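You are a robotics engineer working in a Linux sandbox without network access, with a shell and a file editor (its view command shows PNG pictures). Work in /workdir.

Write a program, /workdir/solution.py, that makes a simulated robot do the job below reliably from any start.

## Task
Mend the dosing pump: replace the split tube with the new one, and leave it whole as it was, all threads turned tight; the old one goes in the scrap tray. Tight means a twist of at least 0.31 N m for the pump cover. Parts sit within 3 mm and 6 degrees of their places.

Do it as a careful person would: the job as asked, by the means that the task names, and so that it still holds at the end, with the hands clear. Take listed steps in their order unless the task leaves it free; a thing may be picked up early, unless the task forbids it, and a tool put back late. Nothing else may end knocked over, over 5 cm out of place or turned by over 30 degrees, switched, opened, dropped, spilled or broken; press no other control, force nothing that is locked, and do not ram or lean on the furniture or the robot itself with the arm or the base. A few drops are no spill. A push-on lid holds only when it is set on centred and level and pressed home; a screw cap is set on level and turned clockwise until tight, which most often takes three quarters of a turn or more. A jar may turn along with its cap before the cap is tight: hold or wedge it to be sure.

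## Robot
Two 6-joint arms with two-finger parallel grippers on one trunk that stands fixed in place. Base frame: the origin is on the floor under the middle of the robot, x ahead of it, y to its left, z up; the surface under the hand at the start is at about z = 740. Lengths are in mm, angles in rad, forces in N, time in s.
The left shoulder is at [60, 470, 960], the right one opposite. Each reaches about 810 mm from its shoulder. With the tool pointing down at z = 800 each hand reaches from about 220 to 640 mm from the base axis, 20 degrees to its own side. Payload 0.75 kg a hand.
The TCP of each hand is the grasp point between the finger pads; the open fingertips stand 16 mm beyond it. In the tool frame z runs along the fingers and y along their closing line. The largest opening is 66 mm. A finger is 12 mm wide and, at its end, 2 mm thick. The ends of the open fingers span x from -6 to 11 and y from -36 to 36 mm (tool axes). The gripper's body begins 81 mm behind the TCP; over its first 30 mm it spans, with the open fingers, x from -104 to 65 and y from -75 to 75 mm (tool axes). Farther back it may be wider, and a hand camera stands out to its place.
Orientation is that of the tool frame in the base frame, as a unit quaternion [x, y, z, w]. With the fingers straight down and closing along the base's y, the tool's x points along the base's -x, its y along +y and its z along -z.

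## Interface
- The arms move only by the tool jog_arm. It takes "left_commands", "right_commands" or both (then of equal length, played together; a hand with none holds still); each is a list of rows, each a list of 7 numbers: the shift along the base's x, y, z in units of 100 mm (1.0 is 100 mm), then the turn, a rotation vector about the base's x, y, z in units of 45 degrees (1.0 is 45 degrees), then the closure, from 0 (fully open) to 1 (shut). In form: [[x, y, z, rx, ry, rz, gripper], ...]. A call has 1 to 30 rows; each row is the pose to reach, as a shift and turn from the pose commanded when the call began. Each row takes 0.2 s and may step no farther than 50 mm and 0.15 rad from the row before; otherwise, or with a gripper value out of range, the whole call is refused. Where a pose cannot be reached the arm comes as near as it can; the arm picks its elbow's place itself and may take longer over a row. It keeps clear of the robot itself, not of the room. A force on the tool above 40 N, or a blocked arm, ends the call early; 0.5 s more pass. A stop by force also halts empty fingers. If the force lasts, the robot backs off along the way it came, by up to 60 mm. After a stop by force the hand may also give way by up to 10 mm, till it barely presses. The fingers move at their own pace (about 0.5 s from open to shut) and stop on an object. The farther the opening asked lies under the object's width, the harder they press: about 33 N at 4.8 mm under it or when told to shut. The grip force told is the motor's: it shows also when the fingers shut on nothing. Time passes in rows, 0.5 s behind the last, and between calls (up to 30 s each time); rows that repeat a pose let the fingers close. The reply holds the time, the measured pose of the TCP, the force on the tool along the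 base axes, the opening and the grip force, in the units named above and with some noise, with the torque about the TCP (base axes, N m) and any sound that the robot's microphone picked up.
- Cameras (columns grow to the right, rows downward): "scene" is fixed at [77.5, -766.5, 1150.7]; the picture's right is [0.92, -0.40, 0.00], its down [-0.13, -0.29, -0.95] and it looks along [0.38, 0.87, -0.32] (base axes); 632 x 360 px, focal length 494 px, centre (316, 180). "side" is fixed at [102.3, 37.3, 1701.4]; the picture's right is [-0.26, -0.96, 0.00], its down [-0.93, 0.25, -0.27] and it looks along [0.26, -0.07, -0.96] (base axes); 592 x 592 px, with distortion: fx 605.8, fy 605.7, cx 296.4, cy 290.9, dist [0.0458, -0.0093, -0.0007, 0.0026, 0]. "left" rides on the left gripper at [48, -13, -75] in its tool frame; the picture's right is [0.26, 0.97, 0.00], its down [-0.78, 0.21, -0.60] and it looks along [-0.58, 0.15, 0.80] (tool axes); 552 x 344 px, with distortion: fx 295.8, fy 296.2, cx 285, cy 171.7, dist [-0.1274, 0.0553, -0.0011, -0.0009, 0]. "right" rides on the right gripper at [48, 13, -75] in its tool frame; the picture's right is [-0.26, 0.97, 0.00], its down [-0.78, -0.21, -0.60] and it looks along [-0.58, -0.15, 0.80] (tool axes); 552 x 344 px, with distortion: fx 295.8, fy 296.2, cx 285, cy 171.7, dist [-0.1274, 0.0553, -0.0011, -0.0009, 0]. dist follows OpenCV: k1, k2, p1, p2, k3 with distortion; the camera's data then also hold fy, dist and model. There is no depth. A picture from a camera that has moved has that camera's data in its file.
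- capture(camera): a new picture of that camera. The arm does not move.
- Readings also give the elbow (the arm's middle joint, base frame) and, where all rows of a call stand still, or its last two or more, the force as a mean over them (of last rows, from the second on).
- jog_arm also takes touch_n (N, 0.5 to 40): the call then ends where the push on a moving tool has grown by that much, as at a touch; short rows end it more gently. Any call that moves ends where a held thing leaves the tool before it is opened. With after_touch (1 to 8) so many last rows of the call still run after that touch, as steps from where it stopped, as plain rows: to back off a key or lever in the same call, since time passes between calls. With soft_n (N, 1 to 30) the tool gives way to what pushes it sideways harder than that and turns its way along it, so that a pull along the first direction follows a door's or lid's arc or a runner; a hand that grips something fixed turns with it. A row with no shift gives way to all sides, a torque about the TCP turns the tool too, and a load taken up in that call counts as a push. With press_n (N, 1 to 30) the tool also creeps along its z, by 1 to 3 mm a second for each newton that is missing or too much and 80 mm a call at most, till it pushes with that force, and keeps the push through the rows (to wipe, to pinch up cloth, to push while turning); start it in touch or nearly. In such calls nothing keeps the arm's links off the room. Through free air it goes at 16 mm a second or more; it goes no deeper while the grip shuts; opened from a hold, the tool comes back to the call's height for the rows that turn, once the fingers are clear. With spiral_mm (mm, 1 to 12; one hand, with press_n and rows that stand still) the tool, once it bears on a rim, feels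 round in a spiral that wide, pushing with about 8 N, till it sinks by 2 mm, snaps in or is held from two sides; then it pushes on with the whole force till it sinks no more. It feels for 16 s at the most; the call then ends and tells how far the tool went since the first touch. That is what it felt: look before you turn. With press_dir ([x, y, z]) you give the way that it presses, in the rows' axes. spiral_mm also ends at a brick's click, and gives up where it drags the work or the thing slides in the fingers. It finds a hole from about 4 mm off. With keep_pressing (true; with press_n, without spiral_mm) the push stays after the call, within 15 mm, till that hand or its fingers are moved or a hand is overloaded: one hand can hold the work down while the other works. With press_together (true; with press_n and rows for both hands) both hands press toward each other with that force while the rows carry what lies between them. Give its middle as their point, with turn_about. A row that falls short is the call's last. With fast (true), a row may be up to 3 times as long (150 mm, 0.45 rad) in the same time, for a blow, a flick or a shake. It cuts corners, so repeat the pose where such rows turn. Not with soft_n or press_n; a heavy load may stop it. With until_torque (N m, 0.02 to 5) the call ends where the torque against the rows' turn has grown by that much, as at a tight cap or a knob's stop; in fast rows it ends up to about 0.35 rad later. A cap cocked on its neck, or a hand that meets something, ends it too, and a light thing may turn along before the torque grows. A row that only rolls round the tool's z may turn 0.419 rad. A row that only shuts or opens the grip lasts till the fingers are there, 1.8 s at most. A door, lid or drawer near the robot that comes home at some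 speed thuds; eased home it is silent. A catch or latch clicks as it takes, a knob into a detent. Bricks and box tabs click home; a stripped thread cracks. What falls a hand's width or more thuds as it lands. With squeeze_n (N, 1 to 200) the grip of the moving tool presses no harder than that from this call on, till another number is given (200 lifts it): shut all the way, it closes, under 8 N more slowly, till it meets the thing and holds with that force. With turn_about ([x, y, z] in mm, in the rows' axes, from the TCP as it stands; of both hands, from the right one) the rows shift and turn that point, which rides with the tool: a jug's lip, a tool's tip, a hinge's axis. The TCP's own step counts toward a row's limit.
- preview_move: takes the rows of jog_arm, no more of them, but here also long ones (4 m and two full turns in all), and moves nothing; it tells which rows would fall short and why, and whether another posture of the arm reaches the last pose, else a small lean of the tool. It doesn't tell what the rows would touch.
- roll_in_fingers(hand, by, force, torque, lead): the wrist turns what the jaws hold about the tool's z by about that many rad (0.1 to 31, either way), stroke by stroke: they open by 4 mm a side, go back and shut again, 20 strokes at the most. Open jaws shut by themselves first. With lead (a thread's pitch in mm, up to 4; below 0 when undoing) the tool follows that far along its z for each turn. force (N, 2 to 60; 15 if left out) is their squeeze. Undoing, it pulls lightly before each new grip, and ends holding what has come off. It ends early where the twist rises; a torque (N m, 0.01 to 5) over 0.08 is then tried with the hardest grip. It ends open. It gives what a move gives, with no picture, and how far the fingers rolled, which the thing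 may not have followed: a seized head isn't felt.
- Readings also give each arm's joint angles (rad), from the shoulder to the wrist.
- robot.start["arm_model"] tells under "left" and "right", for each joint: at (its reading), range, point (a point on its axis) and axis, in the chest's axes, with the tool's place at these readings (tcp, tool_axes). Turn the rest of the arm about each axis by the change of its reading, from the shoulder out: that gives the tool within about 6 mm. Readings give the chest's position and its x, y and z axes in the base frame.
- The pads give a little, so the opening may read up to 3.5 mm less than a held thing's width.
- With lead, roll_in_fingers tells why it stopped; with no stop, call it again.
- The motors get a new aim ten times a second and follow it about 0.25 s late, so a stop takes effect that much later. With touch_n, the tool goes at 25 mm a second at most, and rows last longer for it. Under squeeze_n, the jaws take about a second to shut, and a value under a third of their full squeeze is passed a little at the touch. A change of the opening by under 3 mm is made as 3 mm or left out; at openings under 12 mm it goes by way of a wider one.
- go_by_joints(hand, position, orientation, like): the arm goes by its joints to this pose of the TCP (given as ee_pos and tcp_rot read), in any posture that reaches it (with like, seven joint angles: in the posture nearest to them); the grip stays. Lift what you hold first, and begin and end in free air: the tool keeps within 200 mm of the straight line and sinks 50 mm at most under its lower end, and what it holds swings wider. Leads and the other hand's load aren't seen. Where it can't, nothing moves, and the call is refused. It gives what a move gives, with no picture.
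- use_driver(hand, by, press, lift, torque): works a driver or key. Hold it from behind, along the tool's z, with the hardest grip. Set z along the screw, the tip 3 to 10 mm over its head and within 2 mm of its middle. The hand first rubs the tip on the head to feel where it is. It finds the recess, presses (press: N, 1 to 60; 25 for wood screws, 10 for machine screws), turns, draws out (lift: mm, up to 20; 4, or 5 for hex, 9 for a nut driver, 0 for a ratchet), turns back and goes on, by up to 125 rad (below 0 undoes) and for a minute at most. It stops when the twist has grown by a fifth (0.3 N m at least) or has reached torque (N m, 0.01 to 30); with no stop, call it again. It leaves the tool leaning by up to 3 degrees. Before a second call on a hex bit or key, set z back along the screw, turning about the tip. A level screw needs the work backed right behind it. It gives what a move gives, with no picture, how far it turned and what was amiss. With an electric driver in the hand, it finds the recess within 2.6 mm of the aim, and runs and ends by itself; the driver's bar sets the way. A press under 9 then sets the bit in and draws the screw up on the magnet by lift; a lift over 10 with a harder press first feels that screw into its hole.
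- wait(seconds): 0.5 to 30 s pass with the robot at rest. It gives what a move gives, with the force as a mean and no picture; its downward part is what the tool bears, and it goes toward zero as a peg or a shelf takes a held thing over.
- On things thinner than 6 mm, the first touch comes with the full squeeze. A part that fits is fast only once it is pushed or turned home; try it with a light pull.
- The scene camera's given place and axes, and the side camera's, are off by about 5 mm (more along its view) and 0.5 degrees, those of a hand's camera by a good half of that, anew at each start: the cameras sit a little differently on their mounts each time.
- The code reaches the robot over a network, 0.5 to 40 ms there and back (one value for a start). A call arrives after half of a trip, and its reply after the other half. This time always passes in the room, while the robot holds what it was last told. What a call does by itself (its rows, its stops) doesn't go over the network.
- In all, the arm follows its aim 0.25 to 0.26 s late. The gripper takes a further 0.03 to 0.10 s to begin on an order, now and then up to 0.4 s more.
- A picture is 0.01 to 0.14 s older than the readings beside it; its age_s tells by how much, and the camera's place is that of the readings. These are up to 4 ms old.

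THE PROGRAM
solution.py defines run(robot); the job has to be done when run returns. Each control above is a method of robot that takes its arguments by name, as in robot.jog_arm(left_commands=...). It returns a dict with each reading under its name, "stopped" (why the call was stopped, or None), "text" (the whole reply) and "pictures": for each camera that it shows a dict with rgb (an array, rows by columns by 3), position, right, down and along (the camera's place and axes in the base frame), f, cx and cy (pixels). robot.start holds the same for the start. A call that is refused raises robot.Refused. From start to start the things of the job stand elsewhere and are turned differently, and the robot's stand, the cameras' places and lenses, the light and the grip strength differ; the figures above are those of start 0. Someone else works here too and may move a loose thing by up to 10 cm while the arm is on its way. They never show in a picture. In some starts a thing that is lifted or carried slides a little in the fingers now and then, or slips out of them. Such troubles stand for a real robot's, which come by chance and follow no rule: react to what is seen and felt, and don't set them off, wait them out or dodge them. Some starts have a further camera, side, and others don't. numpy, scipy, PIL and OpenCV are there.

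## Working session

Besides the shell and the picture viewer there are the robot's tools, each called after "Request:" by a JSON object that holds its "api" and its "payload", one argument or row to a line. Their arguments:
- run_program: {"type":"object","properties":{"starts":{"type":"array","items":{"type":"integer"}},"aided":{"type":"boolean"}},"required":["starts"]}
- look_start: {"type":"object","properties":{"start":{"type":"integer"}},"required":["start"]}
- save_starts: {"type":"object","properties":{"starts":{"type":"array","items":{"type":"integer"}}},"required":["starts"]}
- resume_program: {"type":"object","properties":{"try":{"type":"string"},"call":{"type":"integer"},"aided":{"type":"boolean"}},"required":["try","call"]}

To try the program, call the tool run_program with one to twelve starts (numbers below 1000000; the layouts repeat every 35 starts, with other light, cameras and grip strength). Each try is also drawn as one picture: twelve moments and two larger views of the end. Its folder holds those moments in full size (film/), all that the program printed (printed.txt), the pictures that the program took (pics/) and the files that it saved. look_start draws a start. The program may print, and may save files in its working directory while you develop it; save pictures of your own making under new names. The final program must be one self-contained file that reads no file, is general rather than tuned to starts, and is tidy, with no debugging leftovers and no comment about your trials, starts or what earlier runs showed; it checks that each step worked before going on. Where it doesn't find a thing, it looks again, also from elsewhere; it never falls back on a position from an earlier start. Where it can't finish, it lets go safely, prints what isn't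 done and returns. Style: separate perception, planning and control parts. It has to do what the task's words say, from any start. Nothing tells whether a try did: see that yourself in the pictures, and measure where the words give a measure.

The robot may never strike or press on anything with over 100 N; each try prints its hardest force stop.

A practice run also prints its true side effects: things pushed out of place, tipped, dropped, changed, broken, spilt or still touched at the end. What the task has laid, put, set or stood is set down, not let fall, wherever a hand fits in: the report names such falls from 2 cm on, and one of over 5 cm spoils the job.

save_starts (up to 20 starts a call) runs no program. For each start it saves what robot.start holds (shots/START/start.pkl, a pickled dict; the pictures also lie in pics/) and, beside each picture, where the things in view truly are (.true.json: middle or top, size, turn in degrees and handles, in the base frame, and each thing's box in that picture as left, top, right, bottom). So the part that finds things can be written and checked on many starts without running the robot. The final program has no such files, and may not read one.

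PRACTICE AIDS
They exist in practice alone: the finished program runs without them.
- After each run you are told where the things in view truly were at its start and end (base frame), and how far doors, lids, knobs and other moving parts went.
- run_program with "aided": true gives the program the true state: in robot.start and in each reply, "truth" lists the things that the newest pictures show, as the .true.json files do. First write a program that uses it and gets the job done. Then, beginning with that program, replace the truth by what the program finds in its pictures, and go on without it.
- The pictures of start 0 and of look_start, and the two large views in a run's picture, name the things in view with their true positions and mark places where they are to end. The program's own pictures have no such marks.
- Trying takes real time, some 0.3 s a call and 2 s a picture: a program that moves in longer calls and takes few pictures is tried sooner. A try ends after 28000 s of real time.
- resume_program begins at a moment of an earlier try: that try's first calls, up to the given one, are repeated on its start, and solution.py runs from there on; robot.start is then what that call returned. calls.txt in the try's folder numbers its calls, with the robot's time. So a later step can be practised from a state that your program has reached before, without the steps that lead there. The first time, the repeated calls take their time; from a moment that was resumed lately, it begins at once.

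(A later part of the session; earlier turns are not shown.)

```bash
cd /workdir && sed -n 900,1400p solution.py
```

```text
def hand_clearance(scene, part, tool):
    """How near the opened hand comes to the table and to everything but the part."""
    points = apply(tool, hand_points(part.opening))
    return min([points[:, 2].min() - TABLE_Z] + [
        other.shape.clearance(apply(inverse(m), points))
        for other, m in scene.poses.items() if other is not part and other not in scene.mounted])


def awkwardness(arm, scene, part, tool):
    """A cost for an arm that is stretched or folded, and for a hand that has no room."""
    span = arm.kinematics.span(moved(tool, (0, 0, 30)))
    crowding = max(2 - hand_clearance(scene, part, tool), 0)
    return (max(span - 550, 310 - span, 0) / 30) ** 2 + span / 2000 + 2 * crowding


def headroom(scene, load, points):
    """How far points could sink and still pass safely over the table and the parts under them."""
    room = points[:, 2].min() - (TABLE_Z + 40)
    for part, m in scene.poses.items():
        over = (np.abs(apply(inverse(m), points) - part.middle) < part.size / 2 + 25)[:, :2].all(1)
        if part is not load and over.any():
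            room = min(room, points[over, 2].min() - (scene.top_of(part) + 18))
    return room


def plan_transit(arm, scene, goal):
    """The corners of an empty hand's way to a goal: up, over everything known, and down."""
    safe = max(map(scene.top_of, scene.poses), default=TABLE_Z) + 36
    return [at_height(m, safe) for m in (arm.pose, goal) if m[2, 3] < safe - 5] + [goal]


def plan_carry(arm, scene, goal):
    """The corners of a held part's way to a goal. It keeps low, so that the part cannot fall far."""
    points = np.vstack([hand_points(arm.load.width), apply(arm.load_pose, arm.load.bulk)])
    steps = [arm.pose] + arm.kinematics.path(arm.pose, goal, arm.joints)
    lowest = [step[2, 3] - headroom(scene, arm.load, apply(step, points)) for step in steps]
    legs = np.maximum(lowest[:-1], lowest[1:]).clip(min(arm.pose[2, 3], goal[2, 3]))
    legs = np.minimum(np.maximum.accumulate(legs), np.maximum.accumulate(legs[::-1])[::-1])
    corners = []
    for _, stretch in groupby(range(len(legs)), key=lambda leg: (legs.max() - legs[leg]) // 25):
        stretch = list(stretch)
        corners += [at_height(steps[end], legs[stretch].max()) for end in (stretch[0], stretch[-1] + 1)]
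    return corners + [goal]


def plan_hold(arms, scene, part, target=None, former=None):
    """The arm, and the tool's pose in the part's frame, that take a part where it is and bring it to a target.

    The tool may lean about its closing line to gain reach or room, best with the camera on the upper side.
    A twofold part may be taken for its half turn. A former choice stands unless another is clearly better.
    """
    halves = (0, np.pi) if part.twofold and target is not None and not scene.is_on_pump(part) else (0,)
    options = []
    for arm, half, yaw, lean in product(arms, halves, part.grips, np.radians(np.arange(-25, 50, 5))):
        hold = aim(part.handle, yaw) @ pose(rotation=turn((0, lean, 0)))
        tools = [scene.poses[part] @ lifted(0, half) @ hold] + ([] if target is None else [target @ hold])
        if max(map(arm.kinematics.span, tools)) < SPAN_LIMIT + 15:
            cost = (lean / (0.35 if lean > 0 else 0.18)) ** 2 + sum(awkwardness(arm, scene, part, m) for m in tools)
            cost += half
            cost -= former is not None and arm is former.arm and not half and np.allclose(hold, former.hold)
            options.append((cost, tools, Choice(arm, hold, half)))
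    for _, tools, choice in sorted(options, key=lambda option: option[0]):
        if all(map(choice.arm.kinematics.allows, tools)):
            return choice
    return None


def plan_spot(arm, scene, room, radius, spare=0.0):
    """A free place on the near part of the table for a round thing, if possible leaving room for a spare radius."""
    span = length(table_grid(TABLE_Z + 40 + WRIST) - arm.kinematics.shoulder)
    ahead = TABLE_GRID[..., 0] - scene.poses[SCRAP_TRAY][0, 3]
    allowed = (span > 250) & (span < 550) & (ahead > -112) & (ahead < 15) & (room > 15)
    places, room = TABLE_GRID[allowed][::3], room[allowed][::3]
    if not (room > radius - 6).any():
        return None
    left_over = np.minimum(room, length(places[:, None] - places) - radius).max(1) - spare
    margin = np.minimum(np.minimum(room - radius, np.maximum(left_over, 0)), 25)
    return places[np.argmax(margin - 0.03 * length(places - scene.poses[PUMP][:2, 3]) - 0.03 * ahead[allowed][::3])]


def plan_landing(arm, target):
    """The tool's pose that sets the held part down. One that has swung far round in the fingers lands on its edge."""
    tool = arm.tool_for(target)
    lean = lean_and_yaw(tool @ pose(rotation=TOOL_DOWN))[0]
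    tool = pivoted(tool, lean * (LEAN_LIMIT / max(length(lean), LEAN_LIMIT) - 1), tool[:3, 3])
    ground, lowest = (apply(m, arm.load.bulk)[:, 2].min() for m in (target, tool @ arm.load_pose))
    return moved(tool, (0, 0, ground - lowest))


def plan_parking(arm, scene, part, place):
    """A held part's pose at a place, such that the hand keeps toward the robot and the pump and turns little."""
    options, grip = [], yaw_of(inverse(arm.load_pose) @ pose(rotation=TOOL_DOWN))
    for yaw in np.radians((0, 90, 180, 270)):
        target = upright((*place, TABLE_Z - part.foot), yaw - grip)
        tool = plan_landing(arm, target)
        extent = (apply(tool, GRIPPER_BODY)[:, :2] * (1, arm.kinematics.outward)).max(0).sum()
        twirl = abs(arm.kinematics.roll_of(arm.kinematics.solve(tool, arm.joints)) - arm.rolled)
        cost = awkwardness(arm, scene, part, tool) + extent / 30 + twirl / 3 + 50 * (not arm.kinematics.allows(tool))
        options.append((cost, target))
    return min(options, key=lambda option: option[0])[1]


def plan_offer(arm):
    """The tool's pose that holds the rotor out between the arms, its knob toward the other one, the camera on top."""
    place = pose((370, 0, 1010), turn((arm.kinematics.outward * np.pi / 2, 0, 0)))
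    return max((arm.tool_for(place @ lifted(0, yaw)) for yaw in (-np.pi / 2, np.pi / 2)), key=lambda tool: tool[2, 0])


def plan_way_in(part, hold):
    """The poses in the pump's frame that lead a part into its place; it is lined up at the first.

    The tube's block has little room between its guides. It goes in with one end low, slides
    against the guide on that side, and only then comes level. The cover's thread ends a full
    turn from where it catches; set on slightly ahead, its wing comes straight just before that.
    """
    if part is ROTOR:
        return [lifted(23), lifted(12), lifted(-4)]
    if part is COVER:
        return [lifted(10, -0.06), lifted(0, -0.06)]
    high = np.sign(hold[0, 0])
    tipped = pivoted(lifted(0, 0.03 * high), (0, -0.12 * high, 0), part.handle * (1, 1, 0))
    return [moved(tipped, (0, 0, 14)), moved(tipped, (0, 0, 5.5)), moved(tipped, (-6 * high, 0, 5.5)),
            pose((-4 * high, 0, -1)), lifted(-2)]


def plan_first_turn(arm, centre):
    """Commands that turn the held cover a little way on; they end where the arm or the wrist can go no farther."""
    turns = (pivoted(arm.command, (0, 0, -0.06 * step), centre) for step in range(1, 8))
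    return list(takewhile(lambda tool: arm.kinematics.span(tool) < SPAN_LIMIT and arm.kinematics.allows(tool), turns))


def plan_twists(rolled):
    """Turns to either side and back that stay clear of the roll joint's stop."""
    return np.sign(rolled) * np.array([0.55, max(-0.3, min(abs(rolled) - ROLL_LIMIT, 0)), 0])


def plan_wing_grip(arm, cover, direction):
    """The tool's pose on the cover's wing that leaves the wrist the longest turn (1: to undo)."""
    tools = [arm.kinematics.within_reach(cover @ aim(COVER.handle, yaw)) for yaw in COVER.grips]
    rolls = [arm.kinematics.roll_of(arm.kinematics.solve(tool, arm.kinematics.zero)) for tool in tools]
    return tools[np.argmax([direction * roll if abs(roll) < ROLL_LIMIT else -np.inf for roll in rolls])]


def plan_undo_stroke(wound, stroke):
    """How far to undo the cover in one grip, given how far it is wound on and how far the wrist goes.

    A loose cover that is let go catches its thread again and then jams if turned further back.
    So the last stroke leads from well inside the thread to beyond its end.
    """
    if wound < 0.2:
        return 0.0
    return wound + 0.6 if stroke > wound + 0.6 else min(stroke, wound - 1.2)


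def plan_views(arms, near):
    """Arms and tool poses that look down on the table, those with the best view of a point first."""
    spots = [np.array(spot) for spot in product((230, 330, 430), range(-480, 481, 120))]
    spots.sort(key=lambda spot: length((spot + (90, 0) - near[:2]) * (1.5, 1)))
    views = []
    for x, y in spots:
        arm = min(arms, key=lambda arm: arm.kinematics.span(aim((x, y, 1000))))
        if 250 < arm.kinematics.span(aim((x, y, 1000))) - 60:
            views.append((arm, arm.kinematics.within_reach(aim((x, y, 1000)))))
    return views


# =============================================================================
# Control
# =============================================================================

# How far a joint's command can lead the joint before its friction gives way.
PLAY = np.array([3.5, 12.5, 7.5, 1.5, 1.5, 5.0]) / 1000
STIFFNESS = 1.7         # N for each mm that the command lies below the hand
FRICTION = 8.0          # N: an upward force beyond this is more than the joints' friction
ROWS_PER_CALL = 26


class Link:
    """The robot and its latest readings."""

    def __init__(self, robot):
        self.robot, self.readings = robot, dict(robot.start)

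    def call(self, name, **arguments):
        try:
            reply = getattr(self.robot, name)(**arguments)
        except self.robot.Refused as refusal:
            raise Setback(f"the robot refused a call ({refusal})") from refusal
        self.readings.update(reply)
        return reply


class Arm:
    """One arm with its gripper and camera.

    The joints sag and stick, so moves are planned on the joints' commands with both allowed for.
    """

    def __init__(self, link, side):
        self.link, self.side = link, side
        self.kinematics = Kinematics(link.readings, side)
        self.reading_errors = np.zeros(6)
        self.closure = 0.0
        self.load = self.load_pose = None
        self.assume_command(np.zeros(6))
        data = link.readings["pictures"][side]
        axes = Rotation.from_matrix(np.transpose([data["right"], data["down"], data["along"]]))
        nominal = inverse(self.pose) @ pose(data["position"], axes.as_matrix())
        self.mount = calibrate_mount(data, nominal, self.opening)

    # ---- readings

    def reading(self, name):
        return self.link.readings[f"{self.side}_{name}"]

    @property
    def joints(self):
        return np.array(self.reading("joint angles"))[self.kinematics.used]

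    @property
    def opening(self):
        return self.reading("width")

    @property
    def pose(self):
        read = pose(self.reading("ee_pos"), Rotation.from_quat(self.reading("tcp_rot")).as_matrix())
        forward = self.kinematics.forward
        return forward(self.joints + self.reading_errors) @ inverse(forward(self.joints)) @ read

    @property
    def rolled(self):
        return self.kinematics.roll_of(self.joints)

    @property
    def push(self):
        """The force with which the hand bears down, friction included."""
        return self.reading("ft_force")[2]

    @property
    def twist(self):
        """The torque against a clockwise roll, friction included."""
        return -self.pose[:3, 2] @ self.reading("moment")

    def look(self):
        data = self.link.call("capture", camera=self.side)["pictures"][self.side]
        tool = inverse(self.mount)
        fingers = placed_fingers(BLADES, tool, self.opening) + placed_fingers(KNUCKLES, tool, self.opening)
        return Picture(data, self.pose @ self.mount, fingers)

    def level(self, seen, height):
        """Corrects the joints' readings by a thing that stands level at a known height.

        Returns what that does to the poses seen from here.
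        """
        before = self.pose
        _, axes, points = self.kinematics.chain(self.joints + self.reading_errors)
        jacobian = np.c_[axes[:, :2], np.cross(axes, seen[:3, 3] - points)[:, 2]].T
        error = np.r_[-lean_and_yaw(seen)[0][:2], height - seen[2, 3]] + jacobian @ self.reading_errors
        gain = np.square((0, 0.01, 0.01, 0.03, 0.03, 0))[:, None] * jacobian.T
        noise = np.diag(np.square((0.002, 0.002, 1.5)))
        self.reading_errors = gain @ np.linalg.solve(jacobian @ gain + noise, error)
        return self.pose @ inverse(before)

    # ---- commands

    def assume_command(self, slack):
        """Reckons the commanded pose from the readings and from how far the command leads each joint."""
        self.slack = slack
        self.command = self.kinematics.forward(self.joints + self.kinematics.sag(self.joints) + slack)

    def commanded_joints(self):
        return self.kinematics.refine(self.command, self.joints)

    def strain(self):
        return self.commanded_joints() - self.joints - self.kinematics.sag(self.joints)

    def send(self, commands, rest=1, **options):
        """Plays commanded poses, the last one some rows longer; returns why it stopped early, if it did."""
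        commands = commands + commands[-1:] * rest
        for first in range(0, len(commands), ROWS_PER_CALL):
            batch, strain = commands[first:first + ROWS_PER_CALL], self.strain()
            rows = [np.r_[(m[:3, 3] - self.command[:3, 3]) / 100, rotvec(m @ inverse(self.command)) / (np.pi / 4),
                          self.closure].tolist() for m in batch]
            stopped = self.link.call("jog_arm", **{f"{self.side}_commands": rows}, **options)["stopped"]
            if stopped:
                self.assume_command(np.zeros(6))
            else:
                self.command = batch[-1]
                self.slack = np.clip(self.slack + self.strain() - strain, -PLAY, PLAY)
            if self.load and self.opening < self.load.width / 2:
                lost, self.load = self.load, None
                raise Slip(lost, self.pose @ self.load_pose)
            if stopped:
                return stopped
        return None

    def go(self, goal, **options):
        """One move to a pose, which ends within a few millimetres of it."""
        kinematics, joints = self.kinematics, self.joints
        goal, actual = kinematics.within_reach(goal), joints + self.reading_errors
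        change = kinematics.solve(goal @ inverse(self.pose) @ kinematics.forward(actual), actual) - actual
        taut = self.commanded_joints() + np.where(np.abs(change) > 0.0009, np.sign(change) * PLAY - self.slack, 0)
        start = kinematics.forward(taut)
        end = kinematics.forward(taut + change + kinematics.sag(joints + change) - kinematics.sag(joints))
        return self.send(straight_path(self.command, start) + kinematics.path(start, end, taut), **options)

    def travel(self, goal):
        """A move through free air."""
        if length(goal[:3, 3] - self.pose[:3, 3]) + 80 * length(rotvec(goal @ inverse(self.pose))) < 5:
            return
        stopped = self.go(goal)
        self.assume_command(self.slack)
        if stopped:
            raise Setback(f"the {self.side} arm was {stopped}")
        if self.load and self.push < -1.7 * FRICTION:
            raise Setback(f"the {self.load.name} is held fast")

    def rise(self, height):
        self.travel(moved(self.pose, (0, 0, height)))

    def settle(self, goal, tolerance, tries=5):
        """Repeats the move till the readings agree with the goal, or the hand bears on something."""
        goal = self.kinematics.within_reach(goal)
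        for _ in range(tries):
            shift, angle = goal[:3, 3] - self.pose[:3, 3], rotvec(goal @ inverse(self.pose))
            if max(length(shift[:2]), abs(shift[2]) / 2, 80 * length(angle)) < tolerance:
                return
            if self.go(goal):
                raise Setback(f"the {self.side} hand met something")
            if self.push > 1.5 * FRICTION:
                return self.relax()

    def press(self, force):
        """Bears down with about a force."""
        for _ in range(4):
            if self.push > force - 3 or self.send([moved(self.command, (0, 0, (self.push - force) / STIFFNESS))]):
                return

    def relax(self, force=0.0):
        """Eases the push on whatever the hand bears on, down to about a force."""
        for _ in range(3):
            if self.push > force + FRICTION / 2:
                self.send([moved(self.command, (0, 0, (self.push - force) / STIFFNESS))])

    def wiggle(self, centre, twist=0.0):
        """Rocks and twists the tool about a point, which frees a held thing that binds."""
        self.send([pivoted(self.command, (0.05 * np.cos(t), 0.05 * np.sin(t), twist * np.sin(1.5 * t)), centre)
                   for t in np.linspace(0, 4 * np.pi, 19)] + [self.command])

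    def lower(self, height):
        """Goes straight down till it bears on something, which is expected with the TCP at a height.

        The joints' friction can feel like a touch, so an early one counts only if the hand is held up.
        """
        for _ in range(6):
            before = self.pose[2, 3]
            self.go(moved(self.pose, (0, 0, -7)))
            if self.pose[2, 3] > before - 2.5:
                self.relax()
                break
            depths = np.arange(5, max(self.pose[2, 3] - height + 30, 10), 5)
            self.send([moved(self.command, (0, 0, -depth)) for depth in depths], touch_n=6)
            if self.pose[2, 3] < height + 7:
                break

    def roll(self, angle, pitch=0.0, step=0.14, **options):
        """Turns the tool about its own axis, counter-clockwise from above, along a thread of that pitch."""
        angles = np.linspace(0, angle, int(abs(angle) / step) + 2)[1:]
        return self.send([self.command @ lifted(-pitch * a / (2 * np.pi), -a) for a in angles], **options)

    def open(self, width=FULL_OPENING):
        self.load = None
        if abs(self.opening - width) > 2:
            self.closure = 1 - width / FULL_OPENING
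            self.send([self.command], rest=3)

    def close_on(self, part, part_pose):
        """Shuts the fingers; tells whether they hold the part."""
        self.closure = 1.0
        self.send([self.command], rest=4)
        if abs(self.opening - part.width) < 3:
            self.load, self.load_pose = part, part.clamped(inverse(self.pose) @ part_pose)
        return self.load is part

    def assume_load_level(self):
        """Pressed on something level, a held thing pivots in the fingers and lies flat."""
        load, closing = self.pose @ self.load_pose, self.pose[:3, 1]
        flat_load = pivoted(load, -closing * (lean_and_yaw(load)[0] @ closing), apply(load, self.load.middle))
        self.load_pose = inverse(self.pose) @ flat_load

    def tool_for(self, load_target):
        return load_target @ inverse(self.load_pose)


# =============================================================================
# The job
# =============================================================================

LOOKOUT = pose((25, 0, -65))    # from a grip back to where the camera sees the whole part
HOVER = pose((0, 0, -24))       # from a grip back to where the fingers are just clear
BRINK = pose((0, 0, -7))        # from a grip back to where a gentle last step begins
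FARTHER = pose((40, 0, -90))    # from a view back to a wider one
OUT_OF_GLARE = (-80, 0, 0)      # from a view to one in which a lamp is mirrored elsewhere
SEATING_FORCE = {NEW_TUBE: 12, ROTOR: 10, COVER: 6}
LEVELLING_FORCE = 14            # N under which the rocked cover comes to lie flat
CATCHING_FORCE = 11             # N under which the loose cover catches its thread
PINCH_FORCE = 25                # N to push the rotor's rollers past the tube
TWIST = 0.45                    # N m beyond the wrist's friction; tight is 0.31
END_TWIST = 0.72                # N m that only the end of the thread offers


class Job:
    def __init__(self, robot):
        link = Link(robot)
        self.arms = [Arm(link, side) for side in ("left", "right")]
        self.scene = Scene()
        self.arm = None
        self.choices, self.spots = {}, {}
        self.wound = THREAD_TURN    # how far the cover is screwed on

    # ---- getting about

    def rest(self, arm):
        if arm.pose[2, 3] < 930:
            arm.rise(950 - arm.pose[2, 3])
        arm.travel(aim((300, arm.kinematics.outward * 350, 1030)))

    def use(self, arm):
        """Makes an arm the working one; the other keeps out of its way."""
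        if arm is not self.arm:
            self.rest(next(other for other in self.arms if other is not arm))
            self.arm = arm
        if not arm.load:
            arm.open()

    def arms_by_reach(self, part):
        """Both arms, first the one that is nearer to a part."""
        above = aim(self.scene.poses[part][:3, 3])
        return sorted(self.arms, key=lambda arm: arm.kinematics.span(above) - 12 * (arm is self.arm))

    def move(self, goal):
        for corner in (plan_carry if self.arm.load else plan_transit)(self.arm, self.scene, goal):
            self.arm.travel(corner)

    # ---- looking

    def look(self):
        """A picture from the working hand; what it holds is measured anew in it."""
        arm, picture = self.arm, self.arm.look()
        if arm.load:
            self.scene.put(arm.load, arm.pose @ arm.load_pose)
            if not self.scene.refine_held(picture, arm.load, arm.pose):
                self.scene.find_swung(picture, arm.load, arm.pose)
            arm.load_pose = inverse(arm.pose) @ self.scene.poses[arm.load]
        return picture

    def locate(self, part, near=None):
        """Looks over the table from one place after another till a part is found."""
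        near = self.scene.poses[part][:3, 3] if near is None else near
        for arm, view in plan_views([self.arm] if self.arm and self.arm.load else self.arms, near)[:12]:
            self.use(arm)
            self.move(view)
            if self.scene.find(self.look(), part):
                return
        raise Setback(f"the {part.name} is not to be seen")

    def glance(self, view, part, any_view):
        """Seeks a part from a pose in its frame, then from elsewhere.

        Returns the picture if the part lay as expected and, unless any view will do, was seen from that pose.
        """
        scene, before = self.scene, self.scene.poses[part]
        wanted = before @ view
        for tool in (wanted, wanted @ FARTHER, moved(wanted @ FARTHER, OUT_OF_GLARE)):
            self.move(self.arm.kinematics.within_reach(tool, before[:3, 3]))
            picture = self.look()
            if scene.find(picture, part):
                return picture if scene.has_stayed(part, before) and (any_view or tool is wanted) else None
        self.locate(part)
        return None

    def look_from(self, view, part):
        """Brings the working hand to a pose in a part's frame and measures the part from there."""
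        arm = self.arm
        for attempt in range(4):
            self.use(arm)
            picture = self.glance(view, part, any_view=attempt > 0)
            if picture:
                return picture
        raise Setback(f"the {part.name} does not stay in view")

    def view_pump(self, view):
        """Measures the pump from a pose in its frame, and levels the working arm by it."""
        picture = self.look_from(view, PUMP)
        correction = self.arm.level(self.scene.poses[PUMP], PUMP_Z)
        self.scene.put(PUMP, correction @ self.scene.poses[PUMP])
        picture.camera = correction @ picture.camera
        return picture

    def view_scrap_tray(self):
```

```bash
cd /workdir && sed -n 1400,1914p solution.py
```

```text
    def view_scrap_tray(self):
        """Measures the scrap tray from where all of it is in view; a part of it would fit in several ways."""
        scene = self.scene
        for _ in range(4):
            before = scene.poses[SCRAP_TRAY]
            self.use(self.arm)
            self.move(aim((before[0, 3] - 120, before[1, 3] - 30 * self.arm.kinematics.outward, 1000)))
            if not scene.accept(SCRAP_TRAY, scene.fits_anywhere(self.look(), SCRAP_TRAY)):
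                self.locate(SCRAP_TRAY)
            elif scene.has_stayed(SCRAP_TRAY, before):
                return
        raise Setback("the scrap tray does not stay in view")

    def view_room(self, arm):
        """Maps the free table on an arm's side, and looks out for the tall pack there."""
        scene, outward = self.scene, arm.kinematics.outward
        self.use(arm)
        for ahead, aside in ((-125, 360), (-165, 280)):
            self.move(aim((scene.poses[SCRAP_TRAY][0, 3] + ahead, scene.poses[PUMP][1, 3] + aside * outward, 1040)))
            picture = self.look()
            scene.accept(PACK, scene.fits_anywhere(picture, PACK))
        return scene.room(picture)

    def offset_in_pump(self, part):
        """Looks at a part and at the pump below it; returns the part's pose in the pump's frame."""
        scene, picture = self.scene, self.look()
        if not (scene.refine_pump(picture) if self.arm.load else scene.find(picture, PUMP)):
            raise Setback("the pump is not where it was")
        if part is not self.arm.load:
            if not (scene.find_cover_on_pump(picture, self.wound) if part is COVER else scene.find(picture, part)):
                raise Setback(f"the {part.name} is not where it was")
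        return scene.in_pump(part)

    def view_cover(self, direction):
        """Measures the cover on the pump from above the grip for a turn, and how far it has truly turned."""
        scene, expected = self.scene, self.scene.in_pump(COVER)
        self.use(self.arms_by_reach(PUMP)[0])
        grip = plan_wing_grip(self.arm, scene.poses[COVER], direction)
        picture = self.view_pump(inverse(scene.poses[PUMP]) @ grip @ LOOKOUT)
        if not scene.find_cover_on_pump(picture, self.wound):
            raise Setback("the cover is not on the pump")
        self.wound -= wrap(yaw_of(scene.in_pump(COVER)) - yaw_of(expected))

    # ---- handling

    def grasp(self, part, hold):
        """Closes the last few centimetres on a part and grips it."""
        arm, poses = self.arm, self.scene.poses
        arm.open(part.opening)
        hover = poses[part] @ hold @ HOVER
        arm.settle(hover, 2.0, tries=3)
        if length(arm.pose[:3, 3] - hover[:3, 3]) > 15:
            raise Setback(f"the hand is held off the {part.name}")
        if not self.scene.refine(self.look(), part):
            raise Setback(f"the {part.name} is not where it was")
        arm.settle(poses[part] @ hold @ BRINK, 2.0, tries=1)
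        arm.settle(poses[part] @ hold, 1.0, tries=4)
        if not arm.close_on(part, poses[part]):
            raise Setback(f"the fingers missed the {part.name}")

    def choose_hold(self, part, target, arms):
        """Picks the hold for a part, and one of the arms to work. Where there is none, the part is sought anew."""
        choice = self.choices[part] = plan_hold(arms, self.scene, part, target, self.choices.get(part))
        if choice is None:
            self.locate(part)
            raise Setback(f"no hand can move the {part.name}")
        self.scene.put(part, self.scene.poses[part] @ lifted(0, choice.half_turn))
        self.use(choice.arm)
        return choice.hold

    def take(self, part, target=None):
        """Grips a part in a way that suits its target; with no target the working arm does it."""
        scene, arms = self.scene, [self.arm] if target is None else self.arms
        for attempt in range(6):
            hold = self.choose_hold(part, target, arms)
            before = scene.poses[part]
            if attempt == 0 and scene.is_on_pump(part):
                offset = scene.in_pump(part)
                picture = self.view_pump(offset @ hold @ LOOKOUT)
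                scene.unmount(part)
                scene.put(part, scene.poses[PUMP] @ offset)
                seen = scene.find(picture, part)
            else:
                seen = self.glance(hold @ LOOKOUT, part, any_view=attempt > 1)
            turned = length(rotvec(inverse(before) @ scene.poses[part]))
            if seen and scene.has_stayed(part, before) and turned < 0.2 + 0.07 * attempt:
                return self.grasp(part, hold)
        raise Setback(f"the {part.name} keeps moving")

    def release(self):
        arm = self.arm
        self.scene.put(arm.load, arm.pose @ arm.load_pose)
        arm.open(arm.load.opening)
        arm.rise(30)

    def set_down(self, target):
        """Sets the held part down by touch; tells whether its place was free."""
        arm = self.arm
        landing = plan_landing(arm, target)
        arm.go(moved(landing, (0, 0, 27)))
        arm.lower(landing[2, 3])
        if arm.pose[2, 3] > landing[2, 3] + 14:
            return False
        self.release()
        return True

    def park(self, part, place):
        """Sets the held part down on the table; tells whether the place was free."""
        self.spots[part, self.arm] = place
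        target = plan_parking(self.arm, self.scene, part, place)
        self.move(moved(plan_landing(self.arm, target), (0, 0, 50)))
        self.look()
        return self.set_down(target)

    def put_aside(self, part, room, spare=0.0):
        for _ in range(3):
            place = plan_spot(self.arm, self.scene, room, part.radius, spare)
            if place is None:
                break
            room = np.minimum(room, length(TABLE_GRID - place) - part.radius)
            if self.park(part, place):
                return
        raise Setback(f"there is no place for the {part.name}")

    def take_offered(self, part):
        """Grips a part that the other hand holds out; tells whether it did."""
        hold = self.choose_hold(part, None, [self.arm])
        self.arm.travel(self.scene.poses[part] @ hold @ LOOKOUT)
        for _ in range(3):
            with suppress(Setback):
                if self.scene.find_offered(self.look(), part):
                    self.grasp(part, hold)
                    return True
            self.arm.open()
            self.arm.travel(self.scene.poses[part] @ hold @ FARTHER)
        return False

    def right_rotor(self):
        """Turns the fallen rotor over: one hand holds it out by the hub, the other takes the knob and sets it down."""
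        giver, taker = self.arms_by_reach(OVERTURNED)
        room = self.view_room(taker)
        self.use(giver)
        try:
            self.take(OVERTURNED)
            self.look()
        finally:
            self.scene.flip_rotor()
        giver.load, giver.load_pose, found_at = ROTOR, giver.load_pose @ FLIP, giver.pose
        self.move(plan_offer(giver))
        self.scene.put(ROTOR, giver.pose @ giver.load_pose)
        self.arm = taker
        if not self.take_offered(ROTOR):
            self.use(giver)
            self.move(moved(found_at, (0, 0, 30)))
            raise Setback("the rotor cannot be handed over")
        giver.open()
        giver.travel(giver.pose @ LOOKOUT)
        self.rest(giver)
        self.put_aside(ROTOR, room)

    def shed(self, tube):
        """The rollers pinch the tube, so it rises with the rotor.

        Just clear of the shaft the rotor is tipped and twisted; the ring then holds the tube back, and it drops.
        """
        arm, scene = self.arm, self.scene
        scene.unmount(tube)
        arm.settle(self.tool_at(lifted(23)), 1.2, tries=3)
        for attempt in range(4):
            tipped = pose((0, 0, 23), turn((0.13 + 0.03 * attempt, 0, 0)))
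            arm.settle(self.tool_at(tipped), 1.5, tries=2)
            for angle in plan_twists(arm.rolled):
                arm.go(self.tool_at(tipped @ lifted(0, angle)))
            if not scene.hangs_on_rotor(self.look(), tube):
                return arm.go(moved(arm.pose, (0, 0, 20)))
        raise Setback(f"the {tube.name} sticks to the rotor")

    def tool_at(self, offset):
        """The tool's pose that brings the held part to a pose in the pump's frame."""
        return self.arm.tool_for(self.scene.poses[PUMP] @ offset)

    def offset_of_load(self):
        """The held part's pose in the pump's frame. If it has swung round, it is put back to be taken anew."""
        part = self.arm.load
        offset = self.offset_in_pump(part)
        if tilt_of(offset) > 0.5:
            if (part, self.arm) in self.spots:
                self.park(part, self.spots[part, self.arm])
            raise Setback(f"the {part.name} swung round in the fingers")
        return offset

    def lower_into_pump(self, part):
        """Lines the held part up over its place and lowers it; starts again where it catches.

        The held cover's height shows only roughly, so with each try more is left to the look after letting go.
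        """
        arm = self.arm
        self.move(self.tool_at(lifted(48)))
        self.offset_of_load()
        arm.settle(self.tool_at(lifted(35)), 1.5, tries=2)
        self.offset_of_load()
        for attempt in range(5):
            gate, *way = plan_way_in(part, inverse(arm.load_pose))
            for _ in range(3):
                arm.settle(self.tool_at(gate), 0.7, tries=4)
                if fits(part, inverse(gate) @ self.offset_of_load(), 3, slack=1):
                    break
            for offset in way:
                arm.go(self.tool_at(offset))
                if arm.push > FRICTION and arm.pose[2, 3] > self.tool_at(offset)[2, 3] + 9:
                    break
            else:
                arm.press(SEATING_FORCE[part])
            if part is COVER:
                arm.assume_load_level()
            if sits(part, self.offset_of_load(), doubt=attempt if part is COVER else 0):
                return
        raise Setback(f"the {part.name} does not go into its place")

    def work_rotor_home(self):
        """The rollers bind on the tube in the last millimetres, so the rotor is rocked under a growing push."""
        for force in (SEATING_FORCE[ROTOR], PINCH_FORCE):
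            self.arm.press(force)
            self.arm.wiggle(self.scene.poses[PUMP][:3, 3], twist=0.07)

    def start_thread(self):
        """Rocks the cover level and turns it a little way on, so that it keeps its thread when it is let go."""
        arm, centre = self.arm, apply(self.scene.poses[PUMP], COVER.handle / 2)
        arm.relax(CATCHING_FORCE)
        arm.press(LEVELLING_FORCE)
        arm.wiggle(centre)
        arm.press(CATCHING_FORCE)
        start = arm.command
        arm.send(plan_first_turn(arm, centre))
        self.wound = length(rotvec(arm.command @ inverse(start)))

    def centre_in_place(self, part):
        """Shifts and turns the held part within the play that it has in its place."""
        for _ in range(2):
            offset, pump = self.offset_in_pump(part), self.scene.poses[PUMP]
            if is_centred(offset, 1.3, 2.0) or not sits(part, offset, doubt=3):
                return
            error = upright(offset[:3, 3] * (1, 1, 0), yaw_of(offset))
            self.arm.go(pump @ inverse(pump @ error) @ self.arm.pose)
            self.arm.relax()

    def install(self, part):
        """Puts a part in its place, and takes it again if letting go has shifted it."""
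        scene = self.scene
        scene.unmount(part)
        home = False
        for _ in range(4):
            if self.arm.load is not part:
                self.view_pump(self.choose_hold(part, scene.poses[PUMP], self.arms) @ LOOKOUT)
                self.take(part, scene.poses[PUMP])
            if not (scene.is_on_pump(part) and sits(part, self.offset_in_pump(part))):
                self.lower_into_pump(part)
                home = False
            if part is ROTOR and not home:
                self.work_rotor_home()
            if part is COVER:
                self.start_thread()
            self.arm.relax()
            if part is not COVER:
                self.centre_in_place(part)
            hold = inverse(self.arm.load_pose)
            self.release()
            self.arm.open()
            self.arm.travel(scene.poses[part] @ hold @ LOOKOUT)
            offset = self.offset_in_pump(part)
            if not sits(part, offset, doubt=1.2):
                raise Setback(f"the {part.name} does not sit in its place")
            home = offset[2, 3] < 3.5
            if part is COVER or home and is_centred(offset, 2.0, 3.5):
                break
        scene.mounted.append(part)

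    def grip_wing(self, direction):
        """Grips the cover for a turn (1: to undo); returns how far the wrist can then go."""
        arm, cover = self.arm, self.scene.poses[COVER]
        self.grasp(COVER, inverse(cover) @ plan_wing_grip(arm, cover, direction))
        return ROLL_LIMIT + direction * arm.rolled

    def turn_cover(self, angle, **options):
        """Turns the gripped cover under a light push; tells whether the turn was stopped."""
        arm, start = self.arm, self.arm.rolled
        arm.send([moved(arm.command, (0, 0, -4))])
        if angle < 0 and self.wound < 0.5:
            arm.press(CATCHING_FORCE)
        stopped = arm.roll(angle, PITCH, **options)
        self.wound += arm.rolled - start
        arm.assume_load_level()
        return bool(stopped)

    def lift_cover(self):
        """Tries the gripped cover with a light pull; tells whether it came off."""
        arm, low = self.arm, self.arm.pose
        self.scene.unmount(COVER)
        for _ in range(3):
            if arm.pose[2, 3] < low[2, 3] + 14 and arm.push > -1.5 * FRICTION:
                arm.go(moved(low, (0, 0, 20)))
        self.wound = max(self.wound, 1.0)
        if self.offset_in_pump(COVER)[2, 3] > THREAD_START + 6:
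            self.wound = 0.0
            return True
        arm.settle(low, 2.0, tries=3)
        return False

    def unscrew_cover(self):
        """Undoes the cover, and ends with it in the fingers."""
        for _ in range(7):
            self.view_cover(1)
            angle = plan_undo_stroke(self.wound, self.grip_wing(1))
            limit = 1.2 if self.wound > 0.9 * THREAD_TURN else 0.4
            jammed = angle > 0 and self.turn_cover(angle, until_torque=limit)
            self.arm.relax()
            if (jammed or self.wound < 0.2) and self.lift_cover():
                return
            self.release()
        raise Setback("the cover does not come off")

    def pick_loose_cover(self):
        """Takes a cover that seems to lie loose; tells whether it did. On the pump it is first tried with a pull."""
        self.take(COVER)
        if not self.scene.is_on_pump(COVER, within=30) or self.lift_cover():
            return True
        self.release()
        return False

    def pull_tight(self, friction):
        """Turns the cover on in small steps; tells whether the twist has grown enough."""
        firm = 0
        for _ in range(14):
            self.arm.roll(-0.018, rest=2)
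            twist = self.arm.twist - friction
            firm += twist > 0.8 * TWIST
            if twist > TWIST or firm == 4:
                return True
        return False

    def straighten_wing(self, friction):
        """Turns the tight cover on till its wing points as it did at first, or the thread ends."""
        for _ in range(5):
            lag = wing_angle(self.offset_in_pump(COVER))
            if not 0.04 < lag < TIGHTENING or self.arm.twist - friction > END_TWIST:
                return
            self.arm.roll(-min(lag, 0.05), rest=2)

    def screw_on_cover(self):
        if COVER not in self.scene.mounted:
            if self.scene.is_on_pump(COVER):
                self.unscrew_cover()
            self.wound = 0.0
            self.install(COVER)
        tight = False
        for _ in range(6):
            self.view_cover(-1)
            self.arm.roll(-0.1, rest=2)
            friction = np.clip(self.arm.twist, 0.05, 0.3)
            stroke = self.grip_wing(-1) - TIGHTENING
            tight = self.turn_cover(-stroke, step=0.08, until_torque=0.3) and self.pull_tight(friction)
            if tight:
                self.straighten_wing(friction)
            self.arm.relax()
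            self.release()
            if tight or self.wound > 2.1 * THREAD_TURN:
                break
        if not (tight and self.wound > 0.6 * THREAD_TURN):
            self.scene.unmount(COVER)
            self.wound = min(self.wound, THREAD_TURN)
            raise Setback("the cover does not run on its thread")
        self.wound = THREAD_TURN

    # ---- the steps

    def survey(self):
        poses = self.scene.poses
        self.locate(PUMP, near=np.array([430, 0]))
        for arm in sorted(self.arms, key=lambda arm: arm is not self.arm):
            self.use(arm)
            x, y, _ = poses[PUMP][:3, 3]
            self.view_pump(inverse(poses[PUMP]) @ aim((x - 70, y + 95 * arm.kinematics.outward, 980)))
        self.locate(SCRAP_TRAY, near=apply(poses[PUMP], (150, -30, 0)))
        self.view_scrap_tray()
        self.locate(NEW_TUBE, near=apply(poses[PUMP], (-150, -30, 0)))

    def remove_cover(self):
        rooms = {arm: self.view_room(arm) for arm in reversed(self.arms_by_reach(COVER))}
        if self.scene.is_on_pump(COVER) or not self.pick_loose_cover():
            self.unscrew_cover()
        self.put_aside(COVER, rooms[self.arm], spare=ROTOR.radius)

    def remove_rotor(self, tube=OLD_TUBE):
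        for arm in self.arms_by_reach(ROTOR):
            room = self.view_room(arm)
            if plan_spot(arm, self.scene, room, ROTOR.radius + 4) is not None:
                break
        self.take(ROTOR)
        if self.scene.is_on_pump(ROTOR):
            self.shed(tube)
        self.put_aside(ROTOR, room)

    def scrap_old_tube(self):
        poses = self.scene.poses

        def target():
            return facing(poses[SCRAP_TRAY], poses[OLD_TUBE]) @ pose((0, 29, 4))

        self.choose_hold(OLD_TUBE, target(), self.arms)
        self.view_scrap_tray()
        self.take(OLD_TUBE, target())
        self.arm.go(moved(self.arm.pose, (0, 0, 30)))
        self.look_from(inverse(poses[SCRAP_TRAY]) @ self.arm.tool_for(moved(target(), (0, 0, 110))), SCRAP_TRAY)
        self.arm.travel(self.arm.tool_for(moved(target(), (0, 0, 45))))
        if not self.set_down(target()):
            raise Setback("the split tube does not go into the scrap tray")
        picture = self.look_from(inverse(poses[SCRAP_TRAY]) @ moved(self.arm.pose, (0, 0, 80)), SCRAP_TRAY)
        if not (self.scene.find(picture, OLD_TUBE) and self.scene.is_scrapped(OLD_TUBE)):
            raise Setback("the split tube does not lie in the scrap tray")

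    def fit_rotor(self):
        """Fits the rotor; where that has dislodged the tube, both are done again."""
        if NEW_TUBE not in self.scene.mounted:
            if self.scene.is_on_pump(ROTOR):
                self.remove_rotor(NEW_TUBE)
            self.install(NEW_TUBE)
        self.install(ROTOR)
        self.scene.unmount(NEW_TUBE)
        if not (self.scene.refine(self.look(), NEW_TUBE) and sits(NEW_TUBE, self.scene.in_pump(NEW_TUBE), doubt=4)):
            raise Setback("the new tube has left its place")
        self.scene.mounted.append(NEW_TUBE)

    def close_cover(self):
        """Screws the cover on. Where the thread has caught late the wing ends askew, and it is done again."""
        self.screw_on_cover()
        for _ in range(2):
            self.view_cover(1)
            lag = wing_angle(self.scene.in_pump(COVER))
            if abs(lag) < np.radians(5.5):
                return
            if not 0 < lag < TIGHTENING:
                self.scene.unmount(COVER)
            self.screw_on_cover()

    # ---- running

    def let_go(self):
        """Frees the working hand without letting anything fall."""
        arm = self.arm
        if arm and arm.load:
            arm.relax()
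            arm.lower(TABLE_Z + arm.load.handle[2] - arm.load.foot)
            self.release()
        elif arm:
            arm.open(min(max(arm.opening, 34), FULL_OPENING))
            arm.rise(30)

    def attempt(self, step):
        for _ in range(6):
            try:
                if OVERTURNED in self.scene.poses:
                    self.right_rotor()
                step()
                return True
            except Setback as setback:
                print(f"Setback: {setback}.")
                if isinstance(setback, Slip):
                    self.scene.put(setback.part, setback.last_pose)
                    self.scene.rotor_fell |= setback.part is ROTOR
                try:
                    self.let_go()
                except Setback as further:
                    print(f"Setback: {further}.")
        return False

    def run(self):
        steps = [("find the parts", self.survey),
                 ("take the cover off", self.remove_cover),
                 ("take the rotor out", self.remove_rotor),
                 ("put the split tube in the scrap tray", self.scrap_old_tube),
                 ("fit the new tube", lambda: self.install(NEW_TUBE)),
                 ("fit the rotor", self.fit_rotor),
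                 ("screw the cover on tight", self.close_cover)]
        while steps and self.attempt(steps[0][1]):
            print(f"Done: {steps.pop(0)[0]}.")
        for name, _ in steps:
            print(f"Not done: {name}.")
        if self.arm:
            self.attempt(lambda: self.rest(self.arm))


def fits(part, offset, height, slack):
    """Whether a part's pose in the pump's frame is centred, level and no higher than given."""
    aside = max(length(offset[:2, 3]), abs(apply(offset, part.handle * (1, 1, 0))[0]))
    return aside < slack and offset[2, 3] < height and tilt_of(offset) < np.radians(1.5 * slack)


def sits(part, offset, doubt=0.0):
    """Whether a part is seen down in its place; the cover lies loose on its thread, the rotor on its shaft."""
    height, slack = {NEW_TUBE: (3.2, 2.4), ROTOR: (7.0, 4.0), COVER: (THREAD_START + 2.4, 2.4)}[part]
    return fits(part, offset, height + doubt, slack + doubt / 2)


def is_centred(offset, aside, degrees):
    """Whether a part that sits in its place is near the middle of its play."""
    return length(offset[:2, 3]) < aside and abs(yaw_of(offset)) < np.radians(degrees)


def wing_angle(offset):
    """How far the cover's wing is turned from lying straight across the pump."""
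    return yaw_of(facing(offset, np.eye(4)))


def run(robot):
    Job(robot).run()
```

```bash
cd /workdir && cat ev.py | head -60; echo ----; cat summ.py | head -40; echo ----; cat ry.py; echo ----; cat rp6.py | head -60; echo ---; cat lg.sh; cat build.sh; ls runs/107_start319/pics | head -8; ls runs/107_start319/pics | wc -l; ls runs/107_start319/film
```

```text
"""Offline check: relative poses of parts over the pump, replayed from logs."""
from tools import *
import prog
def collect(pat):
    data=[]
    for d in sorted(glob.glob('runs/'+pat)):
        try: r=Run(d[5:])
        except Exception: continue
        for n,e in r.log.items():
            T=e['truth']
            pf=[f for f in r.fits if f[0]==n and f[1]=='pump']
            if 'dosing pump' not in T or not pf or max(f[5][2] for f in pf)<0.35: continue
            for part in (COVER,ROTOR,NEW_TUBE,OLD_TUBE):
                fs=[f for f in r.fits if f[0]==n and f[1]==part.name and f[3]!=tuple(HUNG)]
                if not fs or NAMES[part] not in T or T[NAMES[part]]['tilt']>9: continue
                rel=inverse(true_pose(PUMP,T))@true_pose(part,T)
                if length(rel[:2,3])>15: continue
                data.append((r,n,part,rel,T[NAMES[part]]['tilt'],fs[0],max(pf,key=lambda f:f[5][2])))
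    return data
def test(data,verbose=True,only=None):
    E={}
    for r,n,part,rel,tilt,f0,pf in data:
        if only and part not in only: continue
        p=r.picture(n); e=r.log[n]; sc=r.scene(n,False); held=e['load']==part.name
        tool=p.camera@inverse(e['mount'])
        sc.put(PUMP,pf[5][0]); sc.unmount(part); sc.poses[part]=f0[2]
        if held:
            g=inverse(tool)@f0[2]; g[1,3]-=apply(g,part.handle)[1]; sc.poses[part]=tool@g
            ok=sc.refine_held(p,part,tool); sc.put(PUMP,pf[2]); sc.refine_pump(p); share=sc.fit(p,PUMP,sc.poses[PUMP],STEADY).share
        else:
            f=sc.fit(p,PUMP,pf[5][0],NEAR); sc.put(PUMP,f.pose); share=f.share; ok=sc.accept(part,sc.fits_near(p,part,f0[2]))
        m=sc.in_pump(part); c=part.middle
        d=np.r_[apply(m,c)-apply(rel,c) if part is not COVER else m[:3,3]-rel[:3,3],np.degrees(tilt_of(m))-tilt,(np.degrees(yaw_of(m)-yaw_of(rel))+90)%180-90,share,sc.fit(p,part,sc.poses[part],NEAR).share]
        E.setdefault((part.name,held),[]).append(d)
        if verbose and (not ok or abs(d[2])>4 or length(d[:2])>3.2 or abs(d[3])>4 or abs(d[4])>5): print('   ',r.name,n,part.name,'held' if held else '',ok,d)
    for k,v in sorted(E.items()): v=np.array(v); print(*k,len(v),'mean',v.mean(0).round(2),'sd',v.std(0)[:5].round(1))
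if __name__=='__main__': test(collect(sys.argv[1]),len(sys.argv)>2)
----
import pickle, json, glob, os, numpy as np
np.set_printoptions(suppress=True,linewidth=200)
for s in range(40):
    d=pickle.load(open(f'shots/{s}/start.pkl','rb'))
    T={}
    for f in glob.glob(f'shots/{s}/pics/*.true.json'):
        for t in json.load(open(f))['things']:
            if 'centre' in t: T[t['name']]=t
    f=lambda n:(T[n]['centre'][:2],T[n]['yaw']) if n in T else None
    print(s, 'side' in d['pictures'], f('pump rotor'), f('new tube'), f('scrap tray'), f('service tray'), T['dosing pump']['size'],T['service tray']['foot_top_z'][0], f('pump leaflet'))
----
import sys,glob
from ov import *
run=sys.argv[1]
for f in sorted(glob.glob(f'runs/{run}/pics/*_left.png')+glob.glob(f'runs/{run}/pics/*_right.png')):
    d=json.load(open(f[:-4]+'.json')); print(f.split('/')[-1][:5],'%d,%d,%d'%tuple(d['position']),'y%d'%np.degrees(np.arctan2(d['right'][1],d['right'][0])),end='; ')
----
exec(open('rp.py').read().split("print(s.find")[0])
import glob
D=pickle.load(open('runs/105_start298/log.pkl','rb'))
fs=[f[:-4] for f in sorted(glob.glob('runs/105_start298/pics/*_right.png'))]
fs=fs[-len(D['log']):]
N={p.name:p for p in (PUMP,OLD_TUBE,NEW_TUBE,SCRAP_TRAY)}
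for l,f in list(zip(D['log'],fs))[1:4]:
    p=pic(f,a); p.camera=l['camera']; s.poses={N[k]:v for k,v in l['poses'].items()}
    for k in range(4):
        fits=s.fits_near(p,PUMP,s.poses[PUMP]); r=s.find(p,PUMP); print(l['n'],k,'%.2f'%fits[0].share,r,say(s.poses[PUMP]))
---
#!/bin/bash
# lg.sh run [grep -v pattern]
grep -v "${2:-settle\|level\|   fit}" /workdir/runs/$1/dev.txt | sed 's/STOP stopped in row \([0-9]*\).*as much as was asked.*/STOP row \1/; s/-0\.0/0.0/g' | cut -c1-165
#!/bin/bash
# ./build.sh final | dev | truth
cd /workdir; cat src/[0-9]_*.py > prog.py
case $1 in
 final) cp prog.py solution.py;;
 dev) ( cat prog.py; echo "TRUTH_FIND=False"; cat dev.py $2 ) > solution.py;;
 truth) ( cat prog.py; echo "TRUTH_FIND=True"; cat dev.py $2 ) > solution.py;;
esac
python3 -m py_compile solution.py && python3 -c "import solution"
000_left.json
000_left.png
000_right.json
000_right.png
000_scene.json
000_scene.png
000_side.json
000_side.png
176
00_0s.png
01_27s.png
02_61s.png
03_85s.png
04_111s.png
05_143s.png
06_190s.png
07_237s.png
08_300s.png
09_370s.png
10_482s.png
11_591s.png
```

```bash
cd /workdir && cat dev.py | head -150; ls exp | tail -20
```

```text
# ======================= dev only =======================
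import pickle, time, traceback
np.set_printoptions(suppress=True,precision=2,linewidth=200)
import builtins
OUT=[]
def print(*a):
    OUT.append(' '.join(str(x) for x in a))
    if OUT[-1].startswith(('Setback','Not done','END','Traceback')): builtins.print(OUT[-1][-600:])
TRUTH={}; LOG=[]; MOVES=[]; FITS=[]; N=[0]; SEEN=[{}]; JOB=[None]; T0=time.time()
NAMES={OVERTURNED:'pump rotor',PACK:'detergent pack',PUMP:'dosing pump',SCRAP_TRAY:'scrap tray',OLD_TUBE:'split tube',NEW_TUBE:'new tube',ROTOR:'pump rotor',COVER:'pump cover'}
def true_pose(part,T):
    t=T.get(NAMES[part])
    if not t: return None
    dz,dy={OVERTURNED:(-18,0),PACK:(83,0),PUMP:(18,15),SCRAP_TRAY:(-15,0),OLD_TUBE:(-15,27.1),NEW_TUBE:(-15,27.1),ROTOR:(-18,0),COVER:(-42.5,0)}[part]
    return upright(np.add(t['centre'],(0,0,dz)),np.radians(t['yaw']))@pose((0,dy,0))
def say(m):
    l,y=lean_and_yaw(m); return '(%.1f %.1f %.1f|%.1f %.1f %.1f)'%(*m[:3,3],*np.degrees([l[0],l[1],y]))
def saytool(m): return say(m@pose(rotation=TOOL_DOWN))
def tsay(part):
    t=SEEN[0].get(NAMES[part]); 
    return 'T'+say(true_pose(part,SEEN[0])).split('|')[0].replace('.0','')+'|t%d y%d)'%(t['tilt'],t['yaw']) if t else 'T-'
def trel(part):
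    a,b=true_pose(PUMP,TRUTH),true_pose(part,TRUTH)
    if a is None or b is None: return ''
    r=inverse(a)@b; return 'T(%.0f %.0f %.0f|t%d y%.0f)'%(*r[:3,3],TRUTH[NAMES[part]]['tilt'],np.degrees(yaw_of(r)))
def wrapm(cls,name):
    def deco(f):
        old=getattr(cls,name); setattr(cls,name,lambda self,*a,**k:f(old,self,*a,**k)); return f
    return deco
@wrapm(Link,'call')
def _(old,self,name,**k):
    r=old(self,name,**k); N[0]+=1
    if name=='capture':
        SEEN[0]={t['name']:t for t in r.get('truth',[]) if 'centre' in t}; TRUTH.update(SEEN[0])
    extra=[l for l in r['text'].split('\n') if l and not l.startswith(('left_','right_','chest','time_s','left joints','right joints','stopped','picture','truth','stops so far'))]
    if r.get('stopped'): print(f'[{N[0]}] STOP',r['stopped'][:60] if 'as much as was asked' in r['stopped'] and N[0]>70 else r['stopped'][:400])
    if extra and name!='capture': print(f'[{N[0]}] TEXT',extra)
    return r
@wrapm(Arm,'look')
def _(old,self):
    p=old(self); p.n=N[0]; j=JOB[0]
    LOG.append(dict(n=N[0],side=self.side,camera=p.camera,mount=self.mount,opening=self.opening,truth=SEEN[0],poses={k.name:v for k,v in j.scene.poses.items()},mounted=[k.name for k in j.scene.mounted],load=self.load and self.load.name,joints=self.joints,errors=self.reading_errors,data={k:v for k,v in self.link.readings['pictures'][self.side].items() if k!='rgb'}))
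    return p
@wrapm(Arm,'send')
def _(old,self,commands,rest=1,**k):
    a=(self.side,self.commanded_joints(),self.joints,self.slack.copy())
    try: return old(self,commands,rest,**k)
    finally: MOVES.append(a+(self.commanded_joints(),self.joints,self.link.readings['stopped'],len(commands),self.load and self.load.name,N[0],self.reading('ft_force'),self.reading('moment'),self.kinematics.sag(self.joints)-self.kinematics.sag(a[2])))
def show(arm,tag):
    print(f'[{N[0]}] {tag} {arm.side[0]}',saytool(arm.pose),'s%d'%arm.kinematics.span(arm.pose),'F',*np.round(arm.reading('ft_force')).astype(int),'M',*arm.reading('moment'),'tw%.2f'%arm.twist,'w',arm.opening)
@wrapm(Arm,'settle')
def _(old,self,goal,tol,tries=5):
    n=N[0]; old(self,goal,tol,tries); g=self.kinematics.within_reach(goal)
    print('   settle',N[0]-n,'tol',tol,(g[:3,3]-self.pose[:3,3]).round(1),np.degrees(length(rotvec(g@inverse(self.pose)))).round(1))
for _n in ('close_on','roll','lower','press'):
    @wrapm(Arm,_n)
    def _(old,self,*a,_n=_n,**k):
        r=old(self,*a,**k); show(self,_n); return r
@wrapm(Arm,'level')
def _(old,self,seen,h):
    r=old(self,seen,h); print('   level',self.side,(self.reading_errors*1000).round()); return r
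@wrapm(Scene,'fit')
def _(old,self,picture,part,guess,search,frame=None):
    f=old(self,picture,part,guess,search,frame); FITS.append((picture.n,part.name,guess,search and tuple(search),frame,tuple(f)))
    if search is HUNG: print('      hung %.2f/%d c%.2f'%(f.share,f.edges,f.colour),say(inverse(self.poses[PUMP])@f.pose))
    return f
VERBOSE=[True]
@wrapm(Job,'offset_in_pump')
def _(old,self,part):
    VERBOSE[0]=False; n=len(FITS)
    try: r=old(self,part)
    finally: VERBOSE[0]=True
    print(f'[{N[0]}] rel {part.name}',say(r),trel(part),*['%.2f'%f[5][2] for f in FITS[n:]],'F',*np.round(self.arm.reading('ft_force')).astype(int)); return r
@wrapm(Scene,'hangs_on_rotor')
def _(old,self,*a):
    r=old(self,*a); print('   hangs',r,'rotor',say(self.in_pump(ROTOR)),trel(ROTOR),'tube',trel(OLD_TUBE)); return r
@wrapm(Scene,'fits_anywhere')
def _(old,self,picture,part):
    v=VERBOSE[0]; VERBOSE[0]=False; r=old(self,picture,part); VERBOSE[0]=v
    if part is not PACK: print(f'   anywhere{picture.n} {part.name}',*['%.2f/%d c%.2f %s'%(f.share,f.edges,f.colour,say(f.pose)) for f in sorted(r,key=lambda f:-f.share)[:2]],tsay(part))
    return r
@wrapm(Scene,'accept')
def _(old,self,part,fits,**k):
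    r=old(self,part,fits,**k)
    if (VERBOSE[0] or not r) and (r or part is not PACK): print(f'   fit{N[0]} {part.name}',*['%.2f/%d c%.2f'%(f.share,f.edges,f.colour) for f in fits[:3]],say(self.poses[part]) if r else 'NOT SEEN',tsay(part))
    return r
_spot=plan_spot
def plan_spot(arm,scene,room,*a):
    r=_spot(arm,scene,room,*a); print('   spot',r,r is not None and 'room %.0f'%room[np.unravel_index(length(TABLE_GRID-r).argmin(),room.shape)]); return r
_plan=plan_hold
def plan_hold(arms,scene,part,target,former):
    c=_plan(arms,scene,part,target,former)
    if c is None: return None
    arm,hold,h=c; print('   plan',part.name,arm.side,saytool(hold),'half' if h else '',[int(arm.kinematics.span(p@hold)) for p in (scene.poses[part]@lifted(0,h),target) if p is not None]); return c
_carry=plan_carry
def plan_carry(arm,scene,goal):
    r=_carry(arm,scene,goal); print('   carry',*[m[:3,3].round().astype(int) for m in [arm.pose]+r]); return r
def run(robot):
    try:
        JOB[0]=Job(robot); print('mounts',[a.mount[:3,3] for a in JOB[0].arms]); JOB[0].run()
    except Exception: print(traceback.format_exc())
    finally:
        pickle.dump(dict(log=LOG,moves=MOVES,fits=FITS),open('log.pkl','wb')); print('END',N[0],'calls',JOB[0].arms[0].link.readings['time_s'],'s; cpu',round(time.process_time()),*[p.name+trel(p) for p in (NEW_TUBE,ROTOR)])
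        open('dev.txt','w').write('\n'.join(OUT)+'\n')
p3.py
res.py
w1.py
w2.py
w3.py
x1.py
x2.py
x3.py
x4.py
x5.py
x6.py
x7.py
x8.py
y1.py
y2.py
y3.py
y4.py
z1.py
z2.py
z3.py
```

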